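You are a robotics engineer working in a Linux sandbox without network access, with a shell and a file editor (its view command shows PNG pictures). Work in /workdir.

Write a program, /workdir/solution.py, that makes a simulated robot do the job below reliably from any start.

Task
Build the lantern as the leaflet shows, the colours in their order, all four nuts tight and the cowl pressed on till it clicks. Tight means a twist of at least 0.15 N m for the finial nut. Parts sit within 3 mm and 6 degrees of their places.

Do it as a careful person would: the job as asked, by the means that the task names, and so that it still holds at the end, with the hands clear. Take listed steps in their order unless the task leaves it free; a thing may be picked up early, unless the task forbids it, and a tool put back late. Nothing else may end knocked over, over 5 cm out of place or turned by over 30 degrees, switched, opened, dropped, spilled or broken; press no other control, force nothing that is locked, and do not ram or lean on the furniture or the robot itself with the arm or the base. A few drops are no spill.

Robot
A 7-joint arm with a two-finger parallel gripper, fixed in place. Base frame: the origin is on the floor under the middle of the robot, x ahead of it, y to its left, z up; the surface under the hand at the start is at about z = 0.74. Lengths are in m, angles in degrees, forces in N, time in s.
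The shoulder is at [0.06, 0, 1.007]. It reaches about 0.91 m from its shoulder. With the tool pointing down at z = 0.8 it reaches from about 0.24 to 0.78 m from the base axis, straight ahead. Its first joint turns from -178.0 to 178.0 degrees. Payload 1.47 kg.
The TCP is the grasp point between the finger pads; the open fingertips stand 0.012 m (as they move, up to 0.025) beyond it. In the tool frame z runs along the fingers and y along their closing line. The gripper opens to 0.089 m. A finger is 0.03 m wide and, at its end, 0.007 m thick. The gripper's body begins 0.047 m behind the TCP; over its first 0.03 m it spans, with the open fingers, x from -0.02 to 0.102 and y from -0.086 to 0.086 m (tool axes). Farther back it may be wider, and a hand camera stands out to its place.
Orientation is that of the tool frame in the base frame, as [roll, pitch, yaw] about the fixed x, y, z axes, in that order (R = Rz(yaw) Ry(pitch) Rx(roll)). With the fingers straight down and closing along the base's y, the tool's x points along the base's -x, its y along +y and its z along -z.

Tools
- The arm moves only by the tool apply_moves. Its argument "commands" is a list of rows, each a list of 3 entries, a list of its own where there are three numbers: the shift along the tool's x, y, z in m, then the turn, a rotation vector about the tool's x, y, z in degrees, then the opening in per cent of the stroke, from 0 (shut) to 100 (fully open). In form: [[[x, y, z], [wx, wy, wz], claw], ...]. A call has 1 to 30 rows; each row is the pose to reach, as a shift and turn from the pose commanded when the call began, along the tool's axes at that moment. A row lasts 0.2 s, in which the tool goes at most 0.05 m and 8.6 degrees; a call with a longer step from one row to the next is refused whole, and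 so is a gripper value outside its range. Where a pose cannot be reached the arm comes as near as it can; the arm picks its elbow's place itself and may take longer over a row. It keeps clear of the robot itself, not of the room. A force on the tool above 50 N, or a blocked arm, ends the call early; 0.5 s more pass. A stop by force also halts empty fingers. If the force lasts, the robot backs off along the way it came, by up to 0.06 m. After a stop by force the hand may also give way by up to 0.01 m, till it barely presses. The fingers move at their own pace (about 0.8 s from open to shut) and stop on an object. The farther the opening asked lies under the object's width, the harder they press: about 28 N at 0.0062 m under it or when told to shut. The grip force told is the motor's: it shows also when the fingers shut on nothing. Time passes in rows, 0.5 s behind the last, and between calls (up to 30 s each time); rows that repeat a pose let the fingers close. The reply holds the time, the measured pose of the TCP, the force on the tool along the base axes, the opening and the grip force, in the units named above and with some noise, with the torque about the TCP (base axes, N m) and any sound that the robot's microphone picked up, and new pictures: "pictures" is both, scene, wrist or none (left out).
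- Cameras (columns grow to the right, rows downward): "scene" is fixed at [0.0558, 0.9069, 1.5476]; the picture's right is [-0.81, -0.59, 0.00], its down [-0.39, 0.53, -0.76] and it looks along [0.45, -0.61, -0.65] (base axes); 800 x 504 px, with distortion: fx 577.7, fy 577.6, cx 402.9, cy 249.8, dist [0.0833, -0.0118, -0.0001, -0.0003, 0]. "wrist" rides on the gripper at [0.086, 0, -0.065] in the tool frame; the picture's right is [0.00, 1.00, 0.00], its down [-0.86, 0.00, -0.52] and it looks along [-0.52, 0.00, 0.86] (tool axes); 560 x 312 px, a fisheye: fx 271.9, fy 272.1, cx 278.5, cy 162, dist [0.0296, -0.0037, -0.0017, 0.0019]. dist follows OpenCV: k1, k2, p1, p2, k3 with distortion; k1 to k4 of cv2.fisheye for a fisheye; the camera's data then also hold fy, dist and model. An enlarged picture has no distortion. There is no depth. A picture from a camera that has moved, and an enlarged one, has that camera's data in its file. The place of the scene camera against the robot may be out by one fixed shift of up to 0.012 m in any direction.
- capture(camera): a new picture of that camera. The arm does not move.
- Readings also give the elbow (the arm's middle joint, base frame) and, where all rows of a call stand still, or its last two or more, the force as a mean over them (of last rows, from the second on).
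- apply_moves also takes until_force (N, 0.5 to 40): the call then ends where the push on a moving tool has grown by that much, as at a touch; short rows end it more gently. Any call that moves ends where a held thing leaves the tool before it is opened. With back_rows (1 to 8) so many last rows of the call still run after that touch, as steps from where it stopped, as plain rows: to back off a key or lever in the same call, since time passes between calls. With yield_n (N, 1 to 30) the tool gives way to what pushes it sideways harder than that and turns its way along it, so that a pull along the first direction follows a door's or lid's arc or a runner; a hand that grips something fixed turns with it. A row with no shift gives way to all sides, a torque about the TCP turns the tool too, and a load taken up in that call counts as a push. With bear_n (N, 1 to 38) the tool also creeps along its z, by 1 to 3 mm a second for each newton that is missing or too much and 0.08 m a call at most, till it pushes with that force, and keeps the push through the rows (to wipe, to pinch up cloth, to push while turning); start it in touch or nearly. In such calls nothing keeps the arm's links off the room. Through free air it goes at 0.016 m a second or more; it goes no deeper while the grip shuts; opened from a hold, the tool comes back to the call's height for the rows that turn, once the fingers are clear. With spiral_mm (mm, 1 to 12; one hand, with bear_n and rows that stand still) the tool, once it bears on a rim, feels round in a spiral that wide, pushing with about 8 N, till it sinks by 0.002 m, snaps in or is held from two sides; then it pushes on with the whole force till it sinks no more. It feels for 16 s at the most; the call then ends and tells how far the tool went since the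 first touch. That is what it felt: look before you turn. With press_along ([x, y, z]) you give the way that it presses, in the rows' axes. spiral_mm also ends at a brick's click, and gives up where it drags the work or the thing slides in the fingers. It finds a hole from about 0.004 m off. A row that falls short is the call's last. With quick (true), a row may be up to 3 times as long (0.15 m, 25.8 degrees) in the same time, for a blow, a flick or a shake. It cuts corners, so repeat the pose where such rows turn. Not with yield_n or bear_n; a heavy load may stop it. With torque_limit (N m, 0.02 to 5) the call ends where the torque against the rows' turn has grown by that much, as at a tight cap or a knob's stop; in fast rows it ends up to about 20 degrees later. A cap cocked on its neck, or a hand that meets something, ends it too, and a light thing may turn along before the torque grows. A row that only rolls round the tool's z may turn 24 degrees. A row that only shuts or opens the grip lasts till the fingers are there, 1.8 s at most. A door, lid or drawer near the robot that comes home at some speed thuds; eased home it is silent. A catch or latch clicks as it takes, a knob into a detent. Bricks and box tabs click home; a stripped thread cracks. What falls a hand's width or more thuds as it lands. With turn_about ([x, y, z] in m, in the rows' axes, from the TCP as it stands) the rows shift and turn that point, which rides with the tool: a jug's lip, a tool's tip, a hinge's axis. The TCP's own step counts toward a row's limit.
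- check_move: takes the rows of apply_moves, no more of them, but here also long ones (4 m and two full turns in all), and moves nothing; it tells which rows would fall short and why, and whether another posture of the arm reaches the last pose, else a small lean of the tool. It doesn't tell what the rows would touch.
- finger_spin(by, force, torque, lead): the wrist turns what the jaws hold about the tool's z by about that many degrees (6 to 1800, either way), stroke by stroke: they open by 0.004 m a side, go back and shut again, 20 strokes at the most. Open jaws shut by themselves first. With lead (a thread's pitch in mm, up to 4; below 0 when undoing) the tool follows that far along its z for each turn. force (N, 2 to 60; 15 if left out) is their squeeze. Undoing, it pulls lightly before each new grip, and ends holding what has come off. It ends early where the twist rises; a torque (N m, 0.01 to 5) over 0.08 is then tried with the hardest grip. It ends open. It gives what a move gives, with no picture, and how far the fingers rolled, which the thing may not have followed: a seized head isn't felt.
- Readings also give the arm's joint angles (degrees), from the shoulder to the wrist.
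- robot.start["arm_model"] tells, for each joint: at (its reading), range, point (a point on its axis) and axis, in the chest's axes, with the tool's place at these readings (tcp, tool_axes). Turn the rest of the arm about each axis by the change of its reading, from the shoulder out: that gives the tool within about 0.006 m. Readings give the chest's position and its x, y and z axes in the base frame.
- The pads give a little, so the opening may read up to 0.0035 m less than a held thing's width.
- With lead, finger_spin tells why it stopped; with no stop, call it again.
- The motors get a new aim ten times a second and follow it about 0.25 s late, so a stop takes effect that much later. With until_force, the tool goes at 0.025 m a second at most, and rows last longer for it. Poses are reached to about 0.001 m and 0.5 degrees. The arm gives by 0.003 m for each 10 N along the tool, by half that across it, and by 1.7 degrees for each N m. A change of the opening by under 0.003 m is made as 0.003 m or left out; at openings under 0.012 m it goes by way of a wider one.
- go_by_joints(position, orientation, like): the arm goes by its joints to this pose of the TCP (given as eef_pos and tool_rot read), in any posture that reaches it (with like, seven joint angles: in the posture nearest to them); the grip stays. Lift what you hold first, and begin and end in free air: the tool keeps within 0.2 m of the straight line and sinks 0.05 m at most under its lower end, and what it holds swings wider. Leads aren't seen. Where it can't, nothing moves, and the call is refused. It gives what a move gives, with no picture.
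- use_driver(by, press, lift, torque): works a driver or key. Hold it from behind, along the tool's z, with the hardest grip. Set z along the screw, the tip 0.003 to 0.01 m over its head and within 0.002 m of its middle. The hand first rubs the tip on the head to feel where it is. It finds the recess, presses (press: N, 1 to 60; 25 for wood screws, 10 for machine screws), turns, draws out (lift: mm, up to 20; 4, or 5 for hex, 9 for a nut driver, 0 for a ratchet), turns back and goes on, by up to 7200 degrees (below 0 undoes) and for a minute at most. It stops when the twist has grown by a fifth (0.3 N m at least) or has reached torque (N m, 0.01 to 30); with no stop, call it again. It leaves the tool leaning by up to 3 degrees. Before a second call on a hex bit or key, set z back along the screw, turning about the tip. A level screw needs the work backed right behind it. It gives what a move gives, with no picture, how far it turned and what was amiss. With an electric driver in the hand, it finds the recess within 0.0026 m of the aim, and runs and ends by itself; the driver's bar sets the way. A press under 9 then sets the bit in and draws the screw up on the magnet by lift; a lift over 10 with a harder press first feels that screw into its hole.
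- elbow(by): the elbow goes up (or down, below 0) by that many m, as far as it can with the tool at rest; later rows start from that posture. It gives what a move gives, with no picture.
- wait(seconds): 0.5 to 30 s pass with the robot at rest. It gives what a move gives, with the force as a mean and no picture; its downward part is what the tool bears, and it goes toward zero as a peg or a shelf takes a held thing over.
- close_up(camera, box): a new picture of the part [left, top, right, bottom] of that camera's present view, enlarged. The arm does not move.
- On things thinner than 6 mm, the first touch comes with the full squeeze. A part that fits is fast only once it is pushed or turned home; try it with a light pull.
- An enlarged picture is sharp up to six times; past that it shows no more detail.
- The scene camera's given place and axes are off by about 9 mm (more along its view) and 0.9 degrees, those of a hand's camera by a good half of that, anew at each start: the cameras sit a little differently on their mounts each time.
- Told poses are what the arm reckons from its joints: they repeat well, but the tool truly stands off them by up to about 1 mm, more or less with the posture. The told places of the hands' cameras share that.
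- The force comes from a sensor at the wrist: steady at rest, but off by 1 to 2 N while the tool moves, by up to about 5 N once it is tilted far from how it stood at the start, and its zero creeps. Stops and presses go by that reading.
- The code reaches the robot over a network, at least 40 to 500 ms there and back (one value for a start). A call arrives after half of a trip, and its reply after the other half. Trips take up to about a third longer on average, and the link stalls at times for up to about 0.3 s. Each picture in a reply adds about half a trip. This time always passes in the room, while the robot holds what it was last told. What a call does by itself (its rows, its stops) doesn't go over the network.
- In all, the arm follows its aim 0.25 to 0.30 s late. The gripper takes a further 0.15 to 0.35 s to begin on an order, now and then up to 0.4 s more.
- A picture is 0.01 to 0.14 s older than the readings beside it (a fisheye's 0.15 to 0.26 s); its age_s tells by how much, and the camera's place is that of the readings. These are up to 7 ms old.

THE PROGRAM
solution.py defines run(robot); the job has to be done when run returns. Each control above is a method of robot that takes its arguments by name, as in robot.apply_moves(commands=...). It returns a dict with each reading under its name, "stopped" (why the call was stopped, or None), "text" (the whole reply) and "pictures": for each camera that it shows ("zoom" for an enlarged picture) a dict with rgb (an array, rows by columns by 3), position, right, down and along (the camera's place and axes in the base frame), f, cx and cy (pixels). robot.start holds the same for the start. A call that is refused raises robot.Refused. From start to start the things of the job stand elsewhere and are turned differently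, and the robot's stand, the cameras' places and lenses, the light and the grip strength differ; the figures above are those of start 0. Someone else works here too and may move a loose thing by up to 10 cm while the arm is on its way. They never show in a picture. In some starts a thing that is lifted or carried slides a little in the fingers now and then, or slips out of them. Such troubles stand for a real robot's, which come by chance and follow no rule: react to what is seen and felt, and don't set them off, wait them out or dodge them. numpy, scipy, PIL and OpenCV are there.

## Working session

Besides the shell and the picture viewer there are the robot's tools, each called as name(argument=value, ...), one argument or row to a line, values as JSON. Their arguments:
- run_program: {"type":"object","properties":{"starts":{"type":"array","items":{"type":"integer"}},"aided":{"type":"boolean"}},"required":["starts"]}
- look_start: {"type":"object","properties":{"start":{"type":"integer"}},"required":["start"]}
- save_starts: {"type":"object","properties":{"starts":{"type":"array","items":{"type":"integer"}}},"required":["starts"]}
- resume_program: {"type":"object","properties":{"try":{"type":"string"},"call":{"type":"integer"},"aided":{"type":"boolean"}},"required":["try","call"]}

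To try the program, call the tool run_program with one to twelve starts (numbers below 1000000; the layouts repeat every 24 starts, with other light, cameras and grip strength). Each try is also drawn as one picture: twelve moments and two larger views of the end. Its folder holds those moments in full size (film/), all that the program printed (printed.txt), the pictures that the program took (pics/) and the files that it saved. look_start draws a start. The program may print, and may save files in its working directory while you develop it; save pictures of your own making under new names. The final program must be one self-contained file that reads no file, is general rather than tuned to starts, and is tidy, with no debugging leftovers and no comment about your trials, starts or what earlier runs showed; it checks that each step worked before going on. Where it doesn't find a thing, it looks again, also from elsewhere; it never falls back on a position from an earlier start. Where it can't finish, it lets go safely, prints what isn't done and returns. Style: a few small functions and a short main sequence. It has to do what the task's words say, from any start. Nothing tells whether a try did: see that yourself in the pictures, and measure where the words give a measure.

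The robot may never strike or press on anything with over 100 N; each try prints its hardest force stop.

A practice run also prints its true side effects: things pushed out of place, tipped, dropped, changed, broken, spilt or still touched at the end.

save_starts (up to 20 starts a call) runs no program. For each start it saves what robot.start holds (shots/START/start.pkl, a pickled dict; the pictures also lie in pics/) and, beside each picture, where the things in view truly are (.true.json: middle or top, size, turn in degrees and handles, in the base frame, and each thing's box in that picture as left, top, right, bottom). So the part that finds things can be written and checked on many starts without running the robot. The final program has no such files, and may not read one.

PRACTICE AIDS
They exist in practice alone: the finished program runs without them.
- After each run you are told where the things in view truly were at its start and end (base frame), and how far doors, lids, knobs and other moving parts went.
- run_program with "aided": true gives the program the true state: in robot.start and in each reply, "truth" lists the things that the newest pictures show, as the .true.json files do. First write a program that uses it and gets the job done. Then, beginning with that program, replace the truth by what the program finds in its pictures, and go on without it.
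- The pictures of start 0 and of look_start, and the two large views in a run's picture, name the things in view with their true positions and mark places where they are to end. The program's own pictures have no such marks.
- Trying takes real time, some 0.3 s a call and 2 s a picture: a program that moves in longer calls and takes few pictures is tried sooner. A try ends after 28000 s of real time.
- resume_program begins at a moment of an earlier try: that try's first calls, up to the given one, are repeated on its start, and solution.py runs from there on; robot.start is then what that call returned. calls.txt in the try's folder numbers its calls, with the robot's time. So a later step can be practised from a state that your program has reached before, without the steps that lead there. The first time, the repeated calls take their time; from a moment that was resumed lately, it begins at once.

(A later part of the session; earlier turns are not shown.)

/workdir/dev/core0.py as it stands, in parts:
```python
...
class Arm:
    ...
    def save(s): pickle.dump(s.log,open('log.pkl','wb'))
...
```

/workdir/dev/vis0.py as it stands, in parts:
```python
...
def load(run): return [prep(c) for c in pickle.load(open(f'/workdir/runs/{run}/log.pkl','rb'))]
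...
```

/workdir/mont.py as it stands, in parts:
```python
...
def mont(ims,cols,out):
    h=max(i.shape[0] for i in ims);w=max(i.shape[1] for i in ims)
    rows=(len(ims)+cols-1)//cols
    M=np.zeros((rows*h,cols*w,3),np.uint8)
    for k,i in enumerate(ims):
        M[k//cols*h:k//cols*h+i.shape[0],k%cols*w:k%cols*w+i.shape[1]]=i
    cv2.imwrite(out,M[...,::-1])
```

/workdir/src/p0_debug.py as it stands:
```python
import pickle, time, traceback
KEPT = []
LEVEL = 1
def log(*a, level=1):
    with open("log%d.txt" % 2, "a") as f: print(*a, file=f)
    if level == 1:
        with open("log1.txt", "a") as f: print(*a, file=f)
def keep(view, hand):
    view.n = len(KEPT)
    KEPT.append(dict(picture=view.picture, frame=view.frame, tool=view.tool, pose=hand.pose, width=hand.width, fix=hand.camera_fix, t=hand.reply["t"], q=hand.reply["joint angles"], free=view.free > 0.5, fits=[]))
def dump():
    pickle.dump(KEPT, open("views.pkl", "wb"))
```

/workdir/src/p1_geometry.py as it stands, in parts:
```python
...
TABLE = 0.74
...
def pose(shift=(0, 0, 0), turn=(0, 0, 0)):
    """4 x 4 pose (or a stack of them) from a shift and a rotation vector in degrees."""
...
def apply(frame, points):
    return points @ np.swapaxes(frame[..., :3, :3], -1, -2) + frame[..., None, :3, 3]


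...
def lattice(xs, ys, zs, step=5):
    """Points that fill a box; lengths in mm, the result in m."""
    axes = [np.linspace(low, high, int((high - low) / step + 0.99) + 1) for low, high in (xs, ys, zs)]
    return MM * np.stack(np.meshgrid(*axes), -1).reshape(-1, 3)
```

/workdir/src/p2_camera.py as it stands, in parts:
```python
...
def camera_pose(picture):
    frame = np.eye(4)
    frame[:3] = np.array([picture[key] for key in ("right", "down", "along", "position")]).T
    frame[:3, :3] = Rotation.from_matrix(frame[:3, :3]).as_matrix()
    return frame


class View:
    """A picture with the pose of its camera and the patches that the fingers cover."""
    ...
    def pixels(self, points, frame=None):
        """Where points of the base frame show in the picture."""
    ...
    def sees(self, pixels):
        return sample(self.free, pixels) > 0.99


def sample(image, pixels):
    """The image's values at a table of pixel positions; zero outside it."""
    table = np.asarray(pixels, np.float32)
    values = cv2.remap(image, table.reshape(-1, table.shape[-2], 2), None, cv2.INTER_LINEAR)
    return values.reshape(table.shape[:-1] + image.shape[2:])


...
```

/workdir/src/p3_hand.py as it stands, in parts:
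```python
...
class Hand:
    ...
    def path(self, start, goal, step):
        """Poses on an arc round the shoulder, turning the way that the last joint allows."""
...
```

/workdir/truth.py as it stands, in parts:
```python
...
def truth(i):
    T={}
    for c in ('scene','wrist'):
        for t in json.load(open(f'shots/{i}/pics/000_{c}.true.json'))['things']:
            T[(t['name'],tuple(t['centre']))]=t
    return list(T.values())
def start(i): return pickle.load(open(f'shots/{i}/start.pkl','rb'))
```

```bash
cd /workdir && cat src/p2_camera.py && cat src/p3_hand.py && cat dev/e5.py && cat truth.py mont.py
```

```text
# ---------------------------------------------------------------- pictures

def camera_pose(picture):
    frame = np.eye(4)
    frame[:3] = np.array([picture[key] for key in ("right", "down", "along", "position")]).T
    frame[:3, :3] = Rotation.from_matrix(frame[:3, :3]).as_matrix()
    return frame


class View:
    """A picture with the pose of its camera and the patches that the fingers cover."""

    def __init__(self, picture, frame):
        self.picture, self.frame = picture, frame
        self.rgb = picture["rgb"]
        self.free = np.ones(self.rgb.shape[:2], np.float32)
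        self.smoothed = {}

    def pixels(self, points, frame=None):
        """Where points of the base frame show in the picture."""
        local = apply(inv(self.frame if frame is None else frame), points)
        lens, off_axis = self.picture, norm(local[..., :2], axis=-1, keepdims=True) + 1e-12
        if lens.get("model") == "fisheye":
            angle = np.arctan2(off_axis, local[..., 2:])
            radius = angle * np.polyval([*lens["dist"][::-1], 1], np.minimum(angle, 1.4) ** 2)
        else:
            radius = off_axis / np.maximum(local[..., 2:], MM)
        focal = (lens["f"], lens.get("fy", lens["f"]))
        return local[..., :2] / off_axis * radius * focal + (lens["cx"], lens["cy"])

    def cover(self, corners):
        outline = cv2.convexHull(np.clip(self.pixels(corners), -9999, 9999).astype(np.int32))
        cv2.fillConvexPoly(self.free, outline, 0.0)

    def tones(self, blur):
        if blur not in self.smoothed:
            self.smoothed[blur] = cv2.GaussianBlur(np.sqrt(self.rgb / np.float32(255)), (0, 0), blur)
        return self.smoothed[blur]

    def sees(self, pixels):
        return sample(self.free, pixels) > 0.99


def sample(image, pixels):
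    """The image's values at a table of pixel positions; zero outside it."""
    table = np.asarray(pixels, np.float32)
    values = cv2.remap(image, table.reshape(-1, table.shape[-2], 2), None, cv2.INTER_LINEAR)
    return values.reshape(table.shape[:-1] + image.shape[2:])


def edge_points(view, shape, frame, gap=6):
    """Points on the edges that a shape shows, in its own frame, and the edges' normals in the picture.

    A shape is a list of (kind, corners): a "solid" shows the outline of its corners, a "stump"
    that outline without its foot, and a "loop" the line through them.
    """
    points, normals = [], []
    for kind, corners in shape:
        spots = view.pixels(apply(frame, corners))
        order = np.arange(len(corners))
        if kind != "loop":
            order = cv2.convexHull(spots.astype(np.float32), returnPoints=False)[:, 0]
        for i, j in zip(order, np.roll(order, -1)):
            run = spots[j] - spots[i]
            at_foot = max(corners[i, 2], corners[j, 2]) == corners[:, 2].min()
            if norm(run) < 0.1 or (kind == "stump" and at_foot):
                continue
            count = int(np.clip(norm(run) / gap, 1, 100))
            points += [corners[i] + (corners[j] - corners[i]) * (k + 0.5) / count for k in range(count)]
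            normals += [run[::-1] * (1, -1) / norm(run)] * count
    return np.array(points), np.array(normals)


def nearest_edges(view, spots, normals, reach):
    """How far along each normal the best edge lies, in pixels, and whether there is one."""
    offsets = np.arange(-reach - 1.5, reach + 1.6, 0.5)
    lines = spots[:, None] + normals[:, None] * offsets[:, None]
    tangents = (normals[:, ::-1] * (1, -1))[:, None]
    profile = sum(sample(view.tones(0.8), lines + tangents * side) for side in (-2, 0, 2)) / 3
    slope, offsets = norm(profile[:, 2:] - profile[:, :-2], axis=2), offsets[1:-1]
    best = np.argmax((slope * np.exp(-0.5 * (offsets / reach) ** 2))[:, 1:-1], axis=1) + 1
    before, peak, after = (slope[np.arange(len(best)), best + k] for k in (-1, 0, 1))
    fraction = 0.5 * (before - after) / np.minimum(before - 2 * peak + after, -1e-9)
    found = (peak >= np.maximum(before, after)) & (peak > 0.012) & view.sees(lines).all(axis=1)
    return offsets[best] + 0.5 * np.clip(fraction, -1, 1), found


def solve(misses, values, spread, scale):
    """Robust Gauss-Newton steps on misses(values), with a pull of the values toward zero."""
    for _ in range(4):
        miss = misses(values)
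        slopes = np.array([misses(values + step) - miss for step in np.diag(spread) * 0.001]).T / 0.001
        weighted = slopes.T * (0.25 / (1 + (miss / scale) ** 2))
        change = np.linalg.solve(weighted @ slopes + np.eye(len(values)), weighted @ miss + values / spread)
        values = values - change * spread
    return values


def fit_edges(views, shape, frames, values, spread, reaches):
    """Tune values till the shape lies on the pictures' edges; frames(values, view) gives the poses
    of the shape and of the camera. Returns the values and the share of the edges that were met."""
    for reach in reaches:
        matches, visible = [], 0
        for view in views:
            frame, camera = frames(values, view)
            points, normals = edge_points(view, shape, view.frame @ inv(camera) @ frame)
            spots = view.pixels(apply(frame, points), camera)
            offsets, found = nearest_edges(view, spots, normals, reach)
            edges = spots + normals * offsets[:, None]
            matches.append((view, points[found], edges[found], normals[found]))
            visible += view.sees(spots).sum()

        def misses(trial):
            parts = []
            for view, points, edges, normals in matches:
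                frame, camera = frames(trial, view)
                parts.append(((view.pixels(apply(frame, points), camera) - edges) * normals).sum(axis=1))
            return np.concatenate(parts)

        values = solve(misses, values, spread, max(0.7, reach / 4))
    return values, (np.abs(misses(values)) < 1.5).sum() / max(visible, 30)


def best_change(view, shape, guess, pivot, spans):
    """The change of pose about the pivot, within the spans, that lays the shape on the most edges."""
    points, normals = edge_points(view, shape, guess, gap=12)
    points = apply(inv(pivot) @ guess, points)
    step = np.clip(max(spans[:3]) / 10, 0.4 * MM, 1.5 * MM)
    steps = [step] * 3 + [np.degrees(step / norm(np.cross(axis, points), axis=1).max()) for axis in np.eye(3)]
    counts = [min(int(span / size), 20) for span, size in zip(spans, steps)]
    axes = [np.linspace(-span, span, 2 * count + 1) * (count > 0) for span, count in zip(spans, counts)]
    changes = np.stack(np.meshgrid(*axes), -1).reshape(-1, 6)
    width = max(1.5, 0.5 * step * view.picture["f"] / norm(guess[:3, 3] - view.frame[:3, 3]))
    tones, scores = view.tones(round(width * 0.6, 1)), []
    for batch in np.array_split(changes, len(changes) // 2000 + 1):
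        spots = view.pixels(apply(pivot @ nudge(batch), points))
        outer, inner = spots + normals * width, spots - normals * width
        contrast = norm(sample(tones, outer) - sample(tones, inner), axis=-1)
        scores.append((contrast / (contrast + 0.08) * view.sees(outer) * view.sees(inner)).mean(axis=1))
    return changes[np.argmax(np.concatenate(scores))]


def locate(views, shape, guess, spans, spread, pivot=None):
    """The pose of a shape near a guess, and the share of its edges that the pictures bear out.

    spans and spread tell how far to search and how far the guess may be out, as shifts in mm and
    turns in degrees along the axes of the pivot.
    """
    pivot = guess if pivot is None else pivot
    units = np.array([MM] * 3 + [1] * 3)

    def frames(change, view):
        return pivot @ nudge(change) @ inv(pivot) @ guess, view.frame

    change = best_change(views[-1], shape, guess, pivot, units * spans) if any(spans) else np.zeros(6)
    change, support = fit_edges(views, shape, frames, change, units * spread + 1e-7, (9, 5, 3, 2))
    return frames(change, views[0])[0], support


# ---------------------------------------------------------------- the hand

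def finger_reach(opening):
    """How far the fingertips stand beyond the TCP; the fingers swing on 55 mm links."""
    return np.sqrt(0.055 ** 2 - (opening / 2 - 0.0095) ** 2) - 0.030


def finger_boxes(opening):
    """The fingers and their links, as x, y and z ranges in the tool frame, in mm."""
    gap, tip = opening / 2 / MM, finger_reach(opening) / MM
    right = [((-15, 15), (gap, gap + 7.5), (tip - 22, tip)),
             ((-15, 15), (gap, gap + 14), (tip - 42, tip - 20)),
             ((-18, 18), (gap, gap + 30), (tip - 58, tip - 40)),
             ((-18, 18), (gap, gap + 42), (-80, tip - 56))]
    return right + [(x, (-y[1], -y[0]), z) for x, y, z in right]


BODY_BOXES = [((-22, 22), (-50, 50), (-80, -47)), ((-36, 36), (-52, 52), (-125, -77)),
              ((-45, 45), (-45, 45), (-260, -125)), ((-62, -30), (-21, 21), (-130, -84)),
              ((70, 108), (-16, 16), (-95, -52)), ((35, 80), (-7, 7), (-125, -75))]


class Hand:
    """Moves the tool to poses of the base frame, and takes pictures with its camera."""

    def __init__(self, robot):
        self.robot = robot
        self.note(robot.start)
        self.aim = self.pose.copy()
        self.opening = STROKE
        self.lens = robot.start["pictures"]["wrist"]
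        self.mount = inv(self.pose) @ camera_pose(self.lens)
        self.camera_fix = np.eye(4)

    def note(self, reply):
        self.reply, self.width = reply, reply["width"]
        self.pose = pose(reply["eef_pos"], Rotation.from_euler("xyz", reply["tool_rot"], True).as_rotvec(True))
        return reply

    def call(self, control, **arguments):
        """Use a control that moves the tool by itself."""
        self.note(getattr(self.robot, control)(**arguments))
        self.aim = self.pose.copy()
        return self.reply

    def rows(self, path):
        changes = [six(inv(self.aim) @ frame) for frame in path]
        return [[list(change[:3]), list(change[3:]), 100 * self.opening / STROKE] for change in changes]

    def path(self, start, goal, step):
        """Poses on an arc round the shoulder, turning the way that the last joint allows."""
        first, last = to_polar(start), to_polar(goal)
        joint = self.reply["joint angles"][6]
        if start is self.aim:
            first[3] = wrap(first[3] + joint) - joint
        last[0] = first[0] + wrap(last[0] - first[0])
        bearing, distance, height, roll, tilt = last - first
        length = norm([np.radians(bearing) * max(first[1], last[1]), distance, height])
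        count = int(max(length / step, norm([bearing + roll, tilt]) / 7.5)) + 1
        return [from_polar(*(first + (last - first) * k / count)) for k in range(1, count + 1)]

    def follow(self, path, **options):
        """Run through the poses; tells whether the tool got to the end."""
        while path:
            count = 22 if len(path) > 30 or norm(six(inv(self.aim) @ path[-1])[3:]) > 120 else 30
            stretch, path = [self.aim] + path[:count], path[count:]
            self.note(self.robot.apply_moves(commands=self.rows(stretch[1:]), **options))
            log("    move", np.round(self.pose[:3, 3] / MM, 1), self.reply["wrist_force"], self.width, (self.reply["stopped"] or "")[:90], self.reply.get("sound", ""), level=2)  #dbg
            self.aim = stretch[-1]
            if self.reply["stopped"]:
                self.aim = self.stopping_place(stretch)
                return False
        return True

    def stopping_place(self, stretch):
        """The pose on the stretch that lies nearest to the tool."""
        places = [a @ nudge(six(inv(a) @ b) * share) for a, b in zip(stretch, stretch[1:])
                  for share in np.linspace(0, 1, 21)]
        misses = [norm(six(inv(self.pose) @ place) * [1, 1, 1, MM, MM, MM]) for place in places]
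        return places[np.argmin(misses)] if min(misses) < 3 * MM else self.pose.copy()

    def glide(self, *goals, step=0.035):
        """Go through free air by way of the goals, and come to rest."""
        path, start = [], self.aim
        for goal in goals:
            path += self.path(start, goal, step)
            start = goal
        if not self.follow(path + [start] * 2):
            raise Setback("the arm was stopped: " + self.reply["stopped"])
        if len(path) > 1:
            self.aim = self.aim @ nudge(0.3 * six(inv(self.aim) @ self.pose))

    def feel(self, goal, force, step=0.004):
        """Go to the goal unless something resists with this force; tells whether the way was free."""
        return self.follow(self.path(self.aim, goal, step), until_force=force)

    def set_opening(self, opening):
        self.opening = float(np.clip(opening, 0, STROKE))
        self.note(self.robot.apply_moves(commands=self.rows([self.aim])))

    def look(self, points=None):
        """A picture of the hand's camera, enlarged to the given points if there are any."""
        if points is None:
            picture = self.robot.capture(camera="wrist")["pictures"]["wrist"]
        else:
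            spots = View(self.lens, self.pose @ self.mount @ self.camera_fix).pixels(points)
            size = np.array(self.lens["rgb"].shape[1::-1])
            low = np.clip(spots.min(axis=0), 0, size - 40)
            high = np.clip(spots.max(axis=0), low + 40, size)
            picture = self.robot.close_up(camera="wrist", box=[int(v) for v in (*low, *high)])["pictures"]["zoom"]
        view = View(picture, camera_pose(picture) @ self.camera_fix)
        view.tool = camera_pose(picture) @ inv(self.mount)
        for xs, ys, zs in finger_boxes(self.width):
            view.cover(apply(view.tool, lattice(*(np.add(span, (-1, 1)) for span in (xs, ys, zs)), step=999)))
        keep(view, self)  #dbg
        return view


def run(robot):
    hand = Hand(robot)
    cam = camera_pose(robot.start["pictures"]["scene"])
    aim = cam[:3, 3] + cam[:3, 2] * (TABLE - cam[2, 3]) / cam[2, 2]
    b = to_polar(tool_pose(aim, 0))[0]
    hand.glide(at_height(hand.aim, 1.08))
    order = [-54, -31, -8, 15, 38]
    if to_polar(hand.aim)[0] > b - 8: order = order[::-1]
    for k, o in enumerate(order):
        hand.glide(from_polar(b + o, 0.44, 1.1, 0, 38), step=0.045)
        log(hand.reply["joint angles"], hand.reply["elbow"])
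        if k == 0:
            hand.call("elbow", by=0.3); log("elbow", hand.reply["joint angles"], hand.reply["elbow"], hand.reply["stopped"])
        hand.look()
    dump()
import json,pickle,numpy as np
def truth(i):
    T={}
    for c in ('scene','wrist'):
        for t in json.load(open(f'shots/{i}/pics/000_{c}.true.json'))['things']:
            T[(t['name'],tuple(t['centre']))]=t
    return list(T.values())
def start(i): return pickle.load(open(f'shots/{i}/start.pkl','rb'))
import sys,pickle,numpy as np,cv2
def mont(ims,cols,out):
    h=max(i.shape[0] for i in ims);w=max(i.shape[1] for i in ims)
    rows=(len(ims)+cols-1)//cols
    M=np.zeros((rows*h,cols*w,3),np.uint8)
    for k,i in enumerate(ims):
        M[k//cols*h:k//cols*h+i.shape[0],k%cols*w:k%cols*w+i.shape[1]]=i
    cv2.imwrite(out,M[...,::-1])
```

```bash
cd /workdir && cat runs/008_start16/log1.txt runs/008_start16/log2.txt | head -40; cat runs/008_start16/calls.txt | head -20; python -c "
import pickle,numpy as np
from mont import mont
ims=[]
for s in (0,13,21):
    V=pickle.load(open(f'runs/008_start{s}/views.pkl','rb'))
    ims+=[v['picture']['rgb'] for v in V]+[np.zeros((312,560,3),np.uint8)]
mont(ims,3,'v/m1.png')
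"; ls runs/008_start16; cat shots/0/pics/000_scene.true.json | head -60
```

```text
[6.2, -43.4, -35.7, 139.4, -43.0, 44.7, 31.4] [-0.1061, -0.0489, 1.2489]
elbow [-19.1, -35.8, -16.8, 141.5, -19.1, 36.1, 14.2] [-0.0681, 0.0281, 1.2741] None
[-3.7, -34.8, -10.2, 141.9, -12.1, 34.7, 9.2] [-0.065, -0.0008, 1.277]
[12.2, -34.3, -4.0, 141.9, -4.6, 34.7, 3.5] [-0.058, -0.0291, 1.2789]
[27.7, -34.2, 2.6, 142.2, 2.5, 34.1, -2.0] [-0.0491, -0.0542, 1.2791]
[43.5, -34.7, 8.8, 141.9, 9.8, 35.0, -7.3] [-0.036, -0.0801, 1.2769]
    move [ 411.6  -31.9 1057.1] [0.0, 0.0, 0.1] 0.0888  
    move [ 411.6  -32.7 1076. ] [0.1, 0.1, -0.2] 0.0888  
    move [ 411.7  -32.8 1080. ] [0.0, -0.1, -0.2] 0.0888  
    move [ 404.  -274.  1099.5] [0.3, -0.5, -0.1] 0.0888  
[6.2, -43.4, -35.7, 139.4, -43.0, 44.7, 31.4] [-0.1061, -0.0489, 1.2489]
elbow [-19.1, -35.8, -16.8, 141.5, -19.1, 36.1, 14.2] [-0.0681, 0.0281, 1.2741] None
    move [ 484.5 -117.6 1099.6] [0.4, -0.6, 0.1] 0.0888  
[-3.7, -34.8, -10.2, 141.9, -12.1, 34.7, 9.2] [-0.065, -0.0008, 1.277]
    move [ 495.5   58.1 1099.5] [0.2, -0.1, 0.1] 0.0888  
[12.2, -34.3, -4.0, 141.9, -4.6, 34.7, 3.5] [-0.058, -0.0291, 1.2789]
    move [ 438.9  223.8 1098.9] [0.2, -0.6, 0.1] 0.0888  
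[27.7, -34.2, 2.6, 142.2, 2.5, 34.1, -2.0] [-0.0491, -0.0542, 1.2791]
    move [ 320.9  353.4 1099.6] [0.2, -0.3, 0.1] 0.0888  
[43.5, -34.7, 8.8, 141.9, 9.8, 35.0, -7.3] [-0.036, -0.0801, 1.2769]
1 5.1 s apply_moves
2 10.2 s apply_moves
3 12.4 s apply_moves
4 17.5 s apply_moves
5 18.9 s elbow
6 19.1 s capture
7 21.2 s apply_moves
8 21.4 s capture
9 23.5 s apply_moves
10 23.7 s capture
11 25.8 s apply_moves
12 26.0 s capture
13 28.0 s apply_moves
14 28.2 s capture
calls.txt
film
film.png
log1.txt
log2.txt
pics
printed.txt
solution.py
views.pkl
{"time_s": 0.0, "things": [{"name": "candle socket", "centre": [0.415, 0.31, 0.75], "size": [0.045, 0.045, 0.02], "yaw": -162.0, "tilt": 0, "foot_top_z": [0.74, 0.76], "box": [423, 330, 449, 356]}, {"name": "votive candle", "centre": [0.429, -0.065, 0.767], "size": [0.037, 0.037, 0.054], "yaw": 36.0, "tilt": 0, "foot_top_z": [0.74, 0.794], "box": [515, 217, 535, 242]}, {"name": "corner post", "centre": [0.768, 0.061, 0.818], "size": [0.02, 0.02, 0.105], "yaw": -87.0, "tilt": 0, "foot_top_z": [0.765, 0.87], "box": [360, 161, 374, 207]}, {"name": "blue pane", "centre": [0.599, 0.33, 0.802], "size": [0.083, 0.004, 0.1], "yaw": -81.0, "tilt": 0, "foot_top_z": [0.752, 0.852], "box": [334, 255, 361, 316]}, {"name": "corner post", "centre": [0.771, 0.001, 0.818], "size": [0.02, 0.02, 0.105], "yaw": -87.0, "tilt": 0, "foot_top_z": [0.765, 0.87], "box": [375, 149, 388, 194]}, {"name": "yellow pane", "centre": [0.5, 0.315, 0.802], "size": [0.083, 0.004, 0.1], "yaw": -81.0, "tilt": 0, "foot_top_z": [0.752, 0.852], "box": [384, 271, 407, 335]}, {"name": "corner post", "centre": [0.773, -0.058, 0.818], "size": [0.02, 0.02, 0.105], "yaw": -87.0, "tilt": 0, "foot_top_z": [0.765, 0.87], "box": [390, 138, 402, 182]}, {"name": "red pane", "centre":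 [0.648, 0.338, 0.802], "size": [0.083, 0.004, 0.1], "yaw": -81.0, "tilt": 0, "foot_top_z": [0.752, 0.852], "box": [310, 247, 340, 307]}, {"name": "corner post", "centre": [0.776, -0.118, 0.818], "size": [0.02, 0.02, 0.105], "yaw": -87.0, "tilt": 0, "foot_top_z": [0.765, 0.87], "box": [404, 128, 416, 170]}, {"name": "green pane", "centre": [0.549, 0.323, 0.802], "size": [0.083, 0.004, 0.1], "yaw": -81.0, "tilt": 0, "foot_top_z": [0.752, 0.852], "box": [358, 263, 384, 325]}, {"name": "lantern roof", "centre": [0.577, 0.546, 0.766], "size": [0.14, 0.14, 0.052], "yaw": -149.0, "tilt": 0, "foot_top_z": [0.74, 0.792], "handles": [[0.577, 0.546, 0.777]], "box": [222, 354, 327, 434]}, {"name": "finial nut", "centre": [0.364, 0.156, 0.749], "size": [0.025, 0.025, 0.019], "yaw": 130.0, "tilt": 0, "foot_top_z": [0.74, 0.759], "box": [494, 299, 508, 313]}, {"name": "finial nut", "centre": [0.372, -0.181, 0.749], "size": [0.025, 0.025, 0.019], "yaw": -75.0, "tilt": 0, "foot_top_z": [0.74, 0.759], "box": [563, 212, 576, 223]}, {"name": "finial nut", "centre": [0.586, -0.024, 0.749], "size": [0.025, 0.025, 0.019], "yaw": 74.0, "tilt": 0, "foot_top_z": [0.74, 0.759], "box": [448, 213, 457, 224]}, {"name": "finial nut", "centre": [0.512, -0.026, 0.749], "size": [0.025, 0.025, 0.019], "yaw": -81.0, "tilt": 0, "foot_top_z": [0.74, 0.759], "box": [476, 224, 488, 236]}, {"name": "chimney cowl", "centre": [0.421, 0.126, 0.753], "size": [0.042, 0.042, 0.027], "yaw": -85.0, "tilt": 0, "foot_top_z": [0.74, 0.767], "box": [473, 275, 494, 295]}]}
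```

View /workdir/v/m1.png

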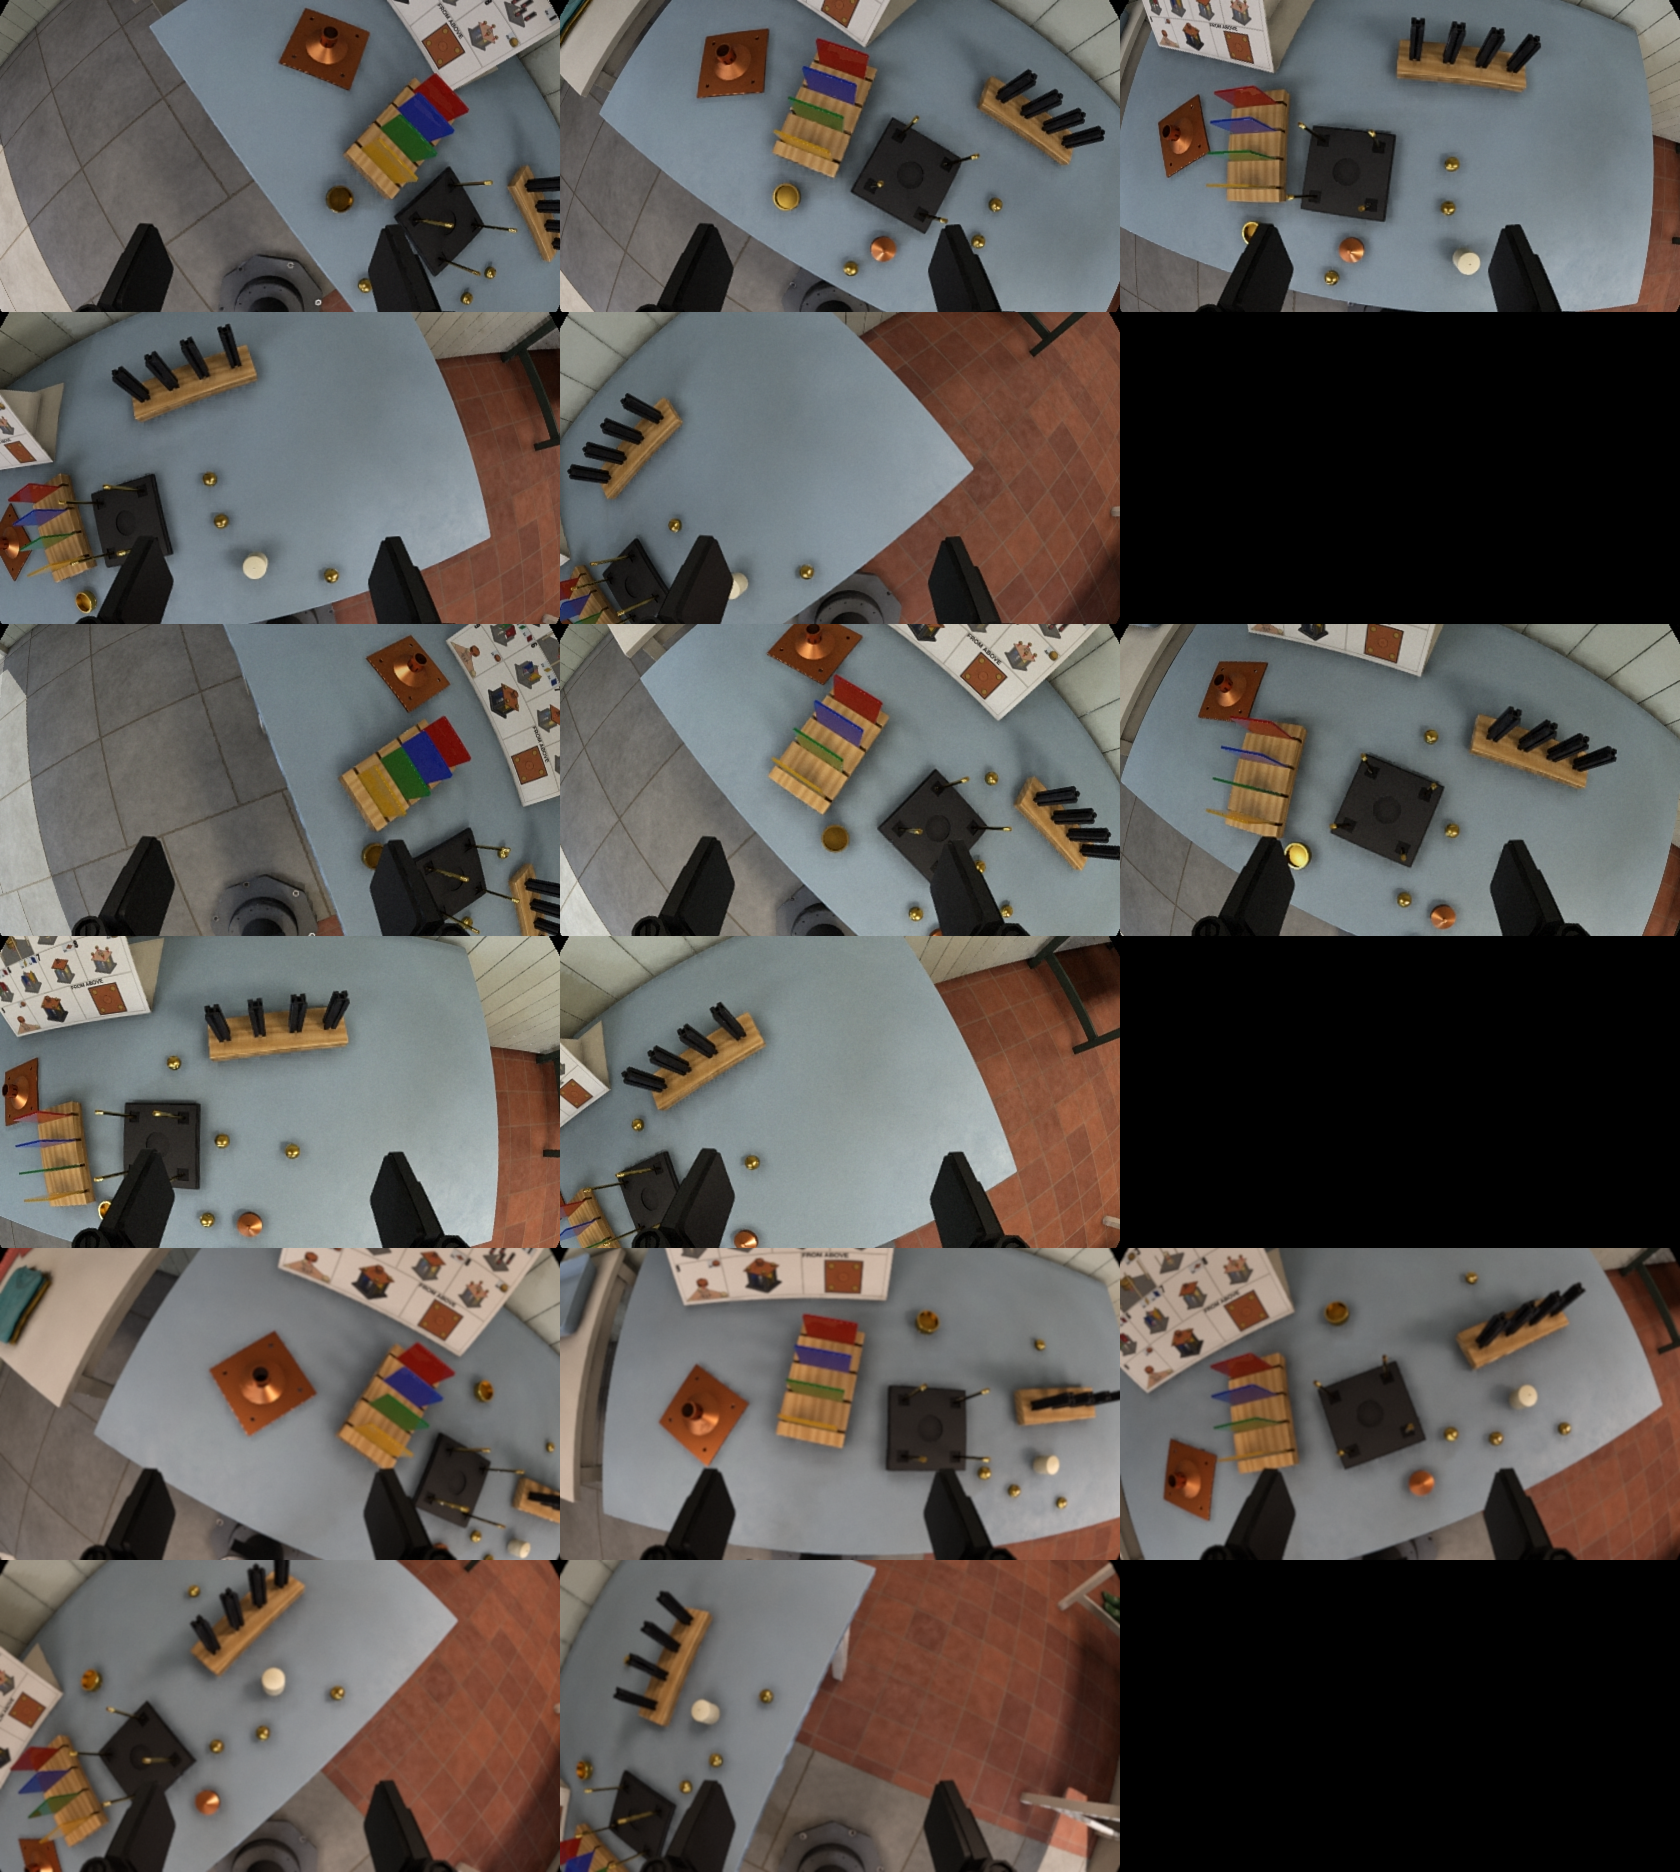

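```bash
cd /workdir && cat > dev/lib.py <<'EOF'
import glob,pickle,sys,numpy as np,cv2
sys.path.insert(0,'/workdir')
from mont import mont
from truth import truth,start
def load(parts='1234'):
    G={'__name__':'sol'}
    fs=sorted(glob.glob('/workdir/src/p[%s]_*.py'%parts))
    for f in fs[:1]+['/workdir/src/p0_debug.py']+fs[1:]:
        exec(compile(open(f).read(),f,'exec'),G)
    G['log']=lambda *a,**k: None
    return G
def views(G,run,fix=None):
    out=[]
    for v in pickle.load(open(f'/workdir/runs/{run}/views.pkl','rb')):
        w=G['View'](v['picture'],v['frame'] if fix is None else G['camera_pose'](v['picture'])@fix); w.free=v['free'].astype(np.float32); w.tool=v['tool']; w.rec=v
        out.append(w)
    return out
EOF
cat > dev/s1.py <<'EOF'
from lib import *
G=load('123'); globals().update(G)
def between(x,low,high,soft): return np.clip(np.minimum(x-low,high-x)/soft+0.5,0,1)
ims=[]
for s in (0,1,3,13,16,18,21):
    V=views(G,f'008_start{s}')
    cam=camera_pose(start(s)['pictures']['scene'])
    aim=cam[:3,3]+cam[:3,2]*(TABLE-cam[2,3])/cam[2,2]
    pts=aim+lattice((-200,200),(-200,200),(0,0),10)
    t=np.concatenate([sample(np.log(v.rgb+np.float32(8)),v.pixels(pts))[v.sees(v.pixels(pts))] for v in V])
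    med=np.median(t,axis=0); print(s,med.round(2),[np.median(sample(np.log(v.rgb+np.float32(8)),v.pixels(pts))[v.sees(v.pixels(pts))],axis=0)[1].round(2) for v in V])
    v=V[2] if s not in (1,16) else V[3]
    tone=np.log(cv2.GaussianBlur(v.rgb.astype(np.float32),(0,0),0.8)+8)-med
    L,RG,BG=tone[...,1],tone[...,0]-tone[...,1],tone[...,2]-tone[...,1]
    if s in (0,3,16,21):
        ims+= [v.rgb, np.clip(np.dstack([128+RG*160,128+0*L,128+BG*160]),0,255).astype(np.uint8), np.repeat(np.clip(160+L*100,0,255).astype(np.uint8)[...,None],3,2)]
mont(ims,3,'/workdir/v/m1.png')
EOF
cd dev && python s1.py
```

```text
Traceback (most recent call last):
  File "/workdir/dev/s1.py", line 7, in <module>
    cam=camera_pose(start(s)['pictures']['scene'])
                    ~~~~~^^^
  File "/workdir/truth.py", line 8, in start
    def start(i): return pickle.load(open(f'shots/{i}/start.pkl','rb'))
                                     ~~~~^^^^^^^^^^^^^^^^^^^^^^^^^^^^^
FileNotFoundError: [Errno 2] No such file or directory: 'shots/0/start.pkl'
```

View /workdir/v/m1.png

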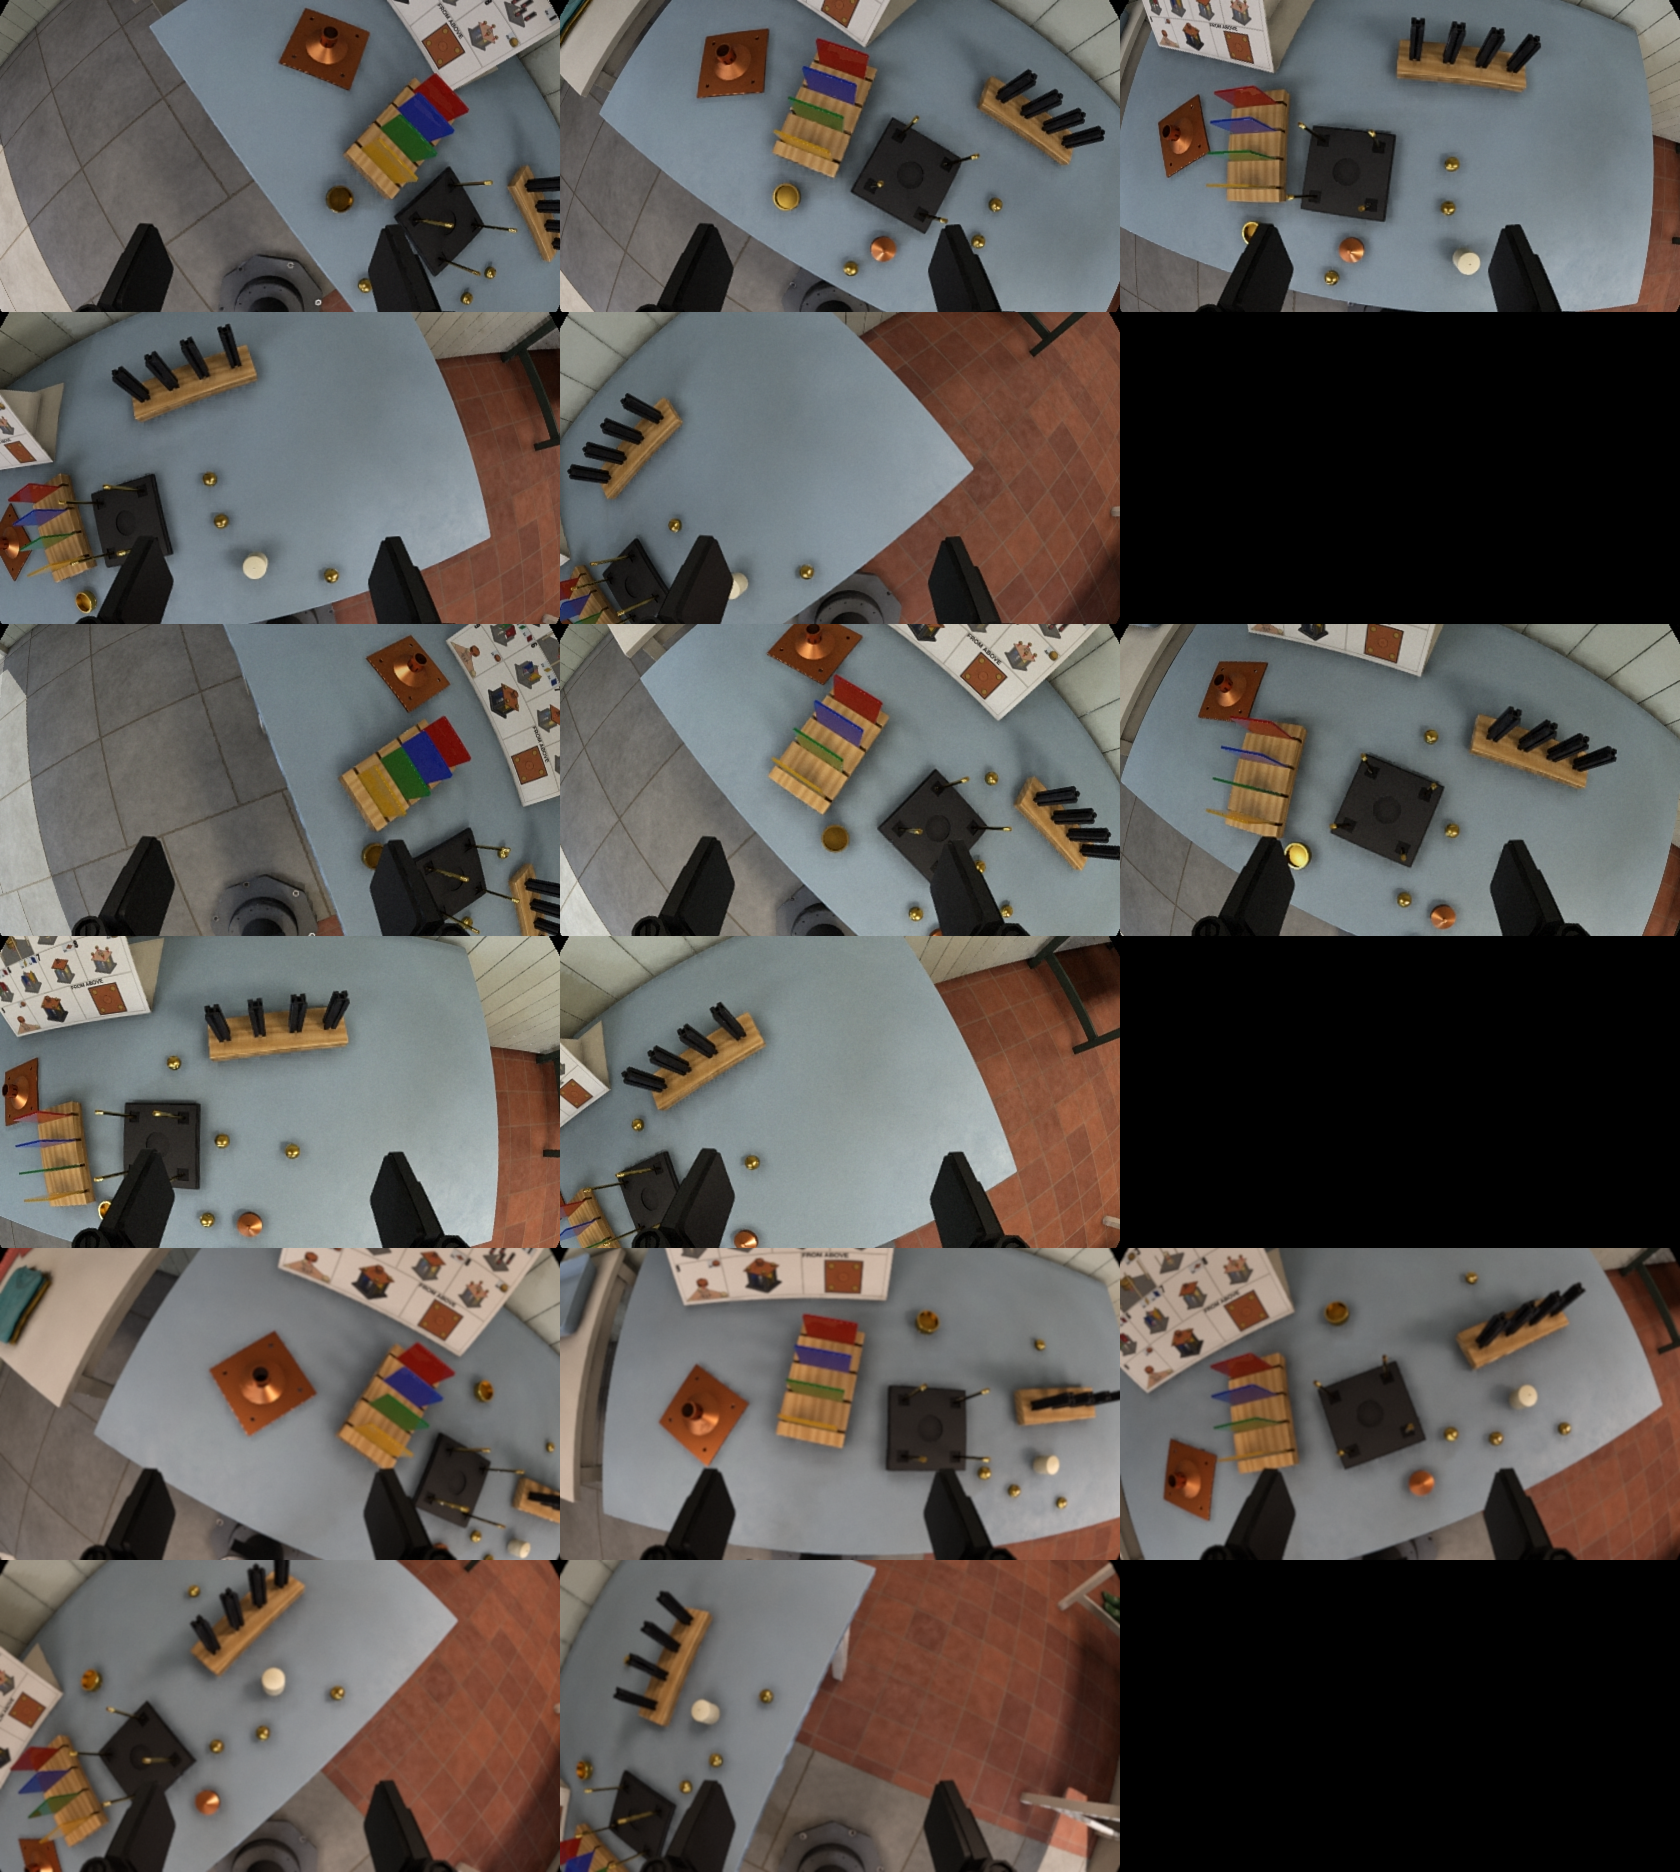

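```bash
cd /workdir && sed -i "s#f'shots/#f'/workdir/shots/#g" truth.py && cd dev && python s1.py && cat > s2.py <<'EOF'
from lib import *
G=load('123'); globals().update(G)
import collections
S=collections.defaultdict(list)
for s in (0,1,3,13,16,18,21):
    V=views(G,f'008_start{s}')
    cam=camera_pose(start(s)['pictures']['scene'])
    aim=cam[:3,3]+cam[:3,2]*(TABLE-cam[2,3])/cam[2,2]
    pts=aim+lattice((-200,200),(-200,200),(0,0),10)
    t=np.concatenate([sample(np.log(v.rgb+np.float32(8)),v.pixels(pts))[v.sees(v.pixels(pts))] for v in V])
    med=np.median(t,axis=0)
    for v in V:
        tone=np.log(cv2.GaussianBlur(v.rgb.astype(np.float32),(0,0),0.8)+8)-med
        F=np.dstack([tone[...,1],tone[...,0]-tone[...,1],tone[...,2]-tone[...,1]]).astype(np.float32)
        for t in truth(s):
            c=np.array(t['centre']); n=t['name']
            fr=pose(c,(0,0,t['yaw']))
            if 'pane' in n: P=lattice((-25,25),(0,0),(20,35))
            elif 'roof' in n: P=np.r_[lattice((-55,55),(50,55),(-20,-20)),lattice((-55,55),(-55,-50),(-20,-20))]
            elif 'post' in n: P=lattice((0,0),(0,0),(0,40))
            elif 'base' in n: P=lattice((-40,40),(-40,40),(-49,-49))
            elif 'nut' in n: P=lattice((-3,3),(-3,3),(0,0),2)
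            else: P=lattice((-8,8),(-8,8),(5,5),3)
            px=v.pixels(apply(fr,P)); ok=v.sees(px)
            if ok.all(): S[n].append(np.median(sample(F,px),axis=0))
        px=v.pixels(pts); S['table']+=list(sample(F,px)[v.sees(px)])
for n,a in S.items():
    print(n.ljust(14),len(a),*[np.percentile(np.array(a)[:,k],[5,25,50,75,95]).round(2) for k in range(3)])
EOF
python s2.py
```

```text
0 [4.66 4.69 4.67] [np.float32(4.64), np.float32(4.73), np.float32(4.75), np.float32(4.67), np.float32(4.66)]
1 [4.64 4.67 4.66] [np.float32(4.7), np.float32(4.7), np.float32(4.78), np.float32(4.64), np.float32(4.55)]
3 [4.9  4.9  4.86] [np.float32(4.89), np.float32(4.93), np.float32(4.9), np.float32(4.91), np.float32(4.89)]
13 [4.77 4.82 4.81] [np.float32(4.75), np.float32(4.93), np.float32(4.82), np.float32(4.89), np.float32(4.79)]
16 [4.85 4.9  4.95] [np.float32(4.76), np.float32(4.95), np.float32(4.94), np.float32(4.92), np.float32(4.91)]
18 [4.81 4.78 4.74] [np.float32(4.66), np.float32(4.83), np.float32(4.79), np.float32(4.75), np.float32(4.82)]
21 [4.73 4.7  4.67] [np.float32(4.7), np.float32(4.78), np.float32(4.7), np.float32(4.71), np.float32(4.62)]
candle socket  27 [-0.89 -0.66 -0.49 -0.4   0.02] [0.3  0.41 0.47 0.5  0.57] [-1.61 -1.42 -1.31 -1.14 -0.93]
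corner post    119 [-1.89 -1.58 -1.41 -1.29 -1.05] [0.02 0.05 0.06 0.08 0.13] [-0.06 -0.02  0.01  0.03  0.07]
blue pane      28 [-1.06 -0.85 -0.69 -0.3   0.05] [-0.13 -0.04  0.06  0.22  0.29] [-0.13  0.18  0.52  0.78  0.99]
yellow pane    25 [-0.41 -0.07  0.01  0.1   0.24] [0.17 0.3  0.33 0.36 0.38] [-1.05 -0.93 -0.8  -0.47 -0.29]
red pane       28 [-1.64 -1.27 -0.94 -0.71 -0.21] [0.3  0.71 0.96 1.29 1.65] [-0.54 -0.46 -0.37 -0.19  0.03]
green pane     25 [-0.39 -0.29 -0.17 -0.03  0.14] [-0.7  -0.4  -0.18 -0.03  0.22] [-0.97 -0.77 -0.66 -0.42 -0.07]
lantern roof   20 [-0.96 -0.87 -0.8  -0.71 -0.67] [0.63 0.67 0.68 0.7  0.74] [-0.73 -0.7  -0.68 -0.66 -0.61]
finial nut     98 [-0.34 -0.18 -0.    0.1   0.29] [0.13 0.18 0.21 0.25 0.29] [-0.94 -0.72 -0.6  -0.52 -0.3 ]
table          48038 [-1.25 -0.38 -0.    0.12  0.28] [-0.07 -0.05 -0.02  0.09  0.33] [-0.51 -0.06  0.02  0.04  0.08]
chimney cowl   16 [-0.39 -0.28 -0.22 -0.13  0.12] [0.47 0.54 0.57 0.59 0.61] [-0.69 -0.64 -0.62 -0.57 -0.47]
votive candle  16 [0.28 0.57 0.61 0.64 0.65] [0.07 0.09 0.1  0.11 0.12] [-0.2  -0.19 -0.18 -0.16 -0.15]
```

```bash
cd /workdir/dev && cat > s3.py <<'EOF'
from lib import *
G=load('123'); globals().update(G)
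ims=[]
for s in (21,13):
    V=views(G,f'008_start{s}')
    cam=camera_pose(start(s)['pictures']['scene'])
    aim=cam[:3,3]+cam[:3,2]*(TABLE-cam[2,3])/cam[2,2]
    pts=aim+lattice((-200,200),(-200,200),(0,0),10)
    t=np.concatenate([sample(np.log(v.rgb+np.float32(8)),v.pixels(pts))[v.sees(v.pixels(pts))] for v in V])
    med=np.median(t,axis=0)
    for v in (V[4],V[3]) if s==21 else (V[4],V[1]):
        im=cv2.resize(v.rgb[:140,140:560] if v is V[4] else v.rgb[:140,:420],None,fx=2,fy=2,interpolation=cv2.INTER_CUBIC); ims.append(im)
    tone=np.log(cv2.GaussianBlur(V[3].rgb.astype(np.float32),(0,0),0.8)+8)-med
    F=np.dstack([tone[...,1],tone[...,0]-tone[...,1],tone[...,2]-tone[...,1]])
    if s==21:
        print('leaflet',F[45,135].round(2),F[35,250].round(2),F[20,320].round(2)); print('wood',np.median(F[178:192,230:275].reshape(-1,3),axis=0).round(2))
mont(ims,2,'/workdir/v/m1.png')
EOF
python s3.py
```

```text
leaflet [ 0.11 -0.05  0.03] [-0.45  0.3  -0.41] [ 0.19 -0.04  0.03]
wood [ 0.22 -0.05  0.04]
```

```bash
cd /workdir/dev && cat > s3.py <<'EOF'
from lib import *
G=load('123'); globals().update(G)
ims=[]
for s in (21,13):
    V=views(G,f'008_start{s}')
    cam=camera_pose(start(s)['pictures']['scene'])
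    aim=cam[:3,3]+cam[:3,2]*(TABLE-cam[2,3])/cam[2,2]
    pts=aim+lattice((-200,200),(-200,200),(0,0),10)
    t=np.concatenate([sample(np.log(v.rgb+np.float32(8)),v.pixels(pts))[v.sees(v.pixels(pts))] for v in V])
    med=np.median(t,axis=0)
    for v in (V[0],V[1]):
        ims.append(v.rgb)
    tone=np.log(cv2.GaussianBlur(V[1].rgb.astype(np.float32),(0,0),0.8)+8)-med
    F=np.dstack([tone[...,1],tone[...,0]-tone[...,1],tone[...,2]-tone[...,1]])
    if s==21:
        print('leaflet',F[45,135].round(2),F[35,245].round(2),F[20,320].round(2)); print('wood',np.median(F[178:192,230:275].reshape(-1,3),axis=0).round(2))
    else:
        print('leaflet',F[60,440].round(2),F[30,370].round(2),F[50,470].round(2)); print('wood',np.median(F[160:175,245:265].reshape(-1,3),axis=0).round(2))
    # foot corners of the leaflet on the table plane
    def ray(v,px):
        p=v.picture; K=np.array([[p['f'],0,p['cx']],[0,p['fy'],p['cy']],[0,0,1]])
        u=cv2.fisheye.undistortPoints(np.array([[px]],float),K,np.array(p['dist'],float))[0,0]
        return v.frame[:3,3],v.frame[:3,:3]@np.r_[u,1]
    if s==21:
        C=[]
        for px in ((125,57),(327,52)):
            o,d=ray(V[1],px); C.append(o+d*(TABLE-o[2])/d[2])
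        print(C,norm(C[0]-C[1]))
        # side edges -> lean
        x=(C[1]-C[0])/norm(C[1]-C[0]); y=np.cross([0,0,1],x)
        for c,px in ((C[0],(113,2)),(C[1],(333,2))):
            o,d=ray(V[1],px); q=o+d*((c-o)@x)/(d@x); print('edge',(q-c)@y,(q-c)[2],np.degrees(np.arctan2((q-c)@y,(q-c)[2])))
        np.save('leaf21.npy',np.array(C))
im=start(21)['pictures']['scene']; sv=View(im,camera_pose(im)); C=np.load('leaf21.npy'); x=(C[1]-C[0])/norm(C[1]-C[0]); y=np.cross([0,0,1],x)
I=im['rgb'].copy()
for lean,col in ((20,(255,0,0)),(30,(0,255,0))):
    up=y*np.sin(np.radians(lean))+np.array([0,0,1])*np.cos(np.radians(lean))
    for c in C:
        for h in (0,.1,.2,.3):
            cv2.circle(I,tuple(sv.pixels((c+up*h)[None])[0].astype(int)),2,col,-1)
cv2.imwrite('/workdir/v/m1.png',I[...,::-1])
EOF
python s3.py
```

```text
leaflet [ 0.24  0.22 -0.18] [ 0.54  0.07 -0.07] [ 0.57  0.07 -0.07]
wood [ 0.23  0.3  -0.48]
[array([-0.30186688,  0.73136425,  0.74      ]), array([0.11836401, 0.74098897, 0.74      ])] 0.4203410931128221
edge 0.07932985702331086 0.09263575685801895 40.57553454026357
edge 0.05863890888631259 0.08206123599810144 35.54865207135848
leaflet [ 0.14  0.14 -0.08] [ 0.36  0.08 -0.05] [ 0.49  0.08 -0.05]
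wood [ 0.02  0.3  -0.5 ]
```

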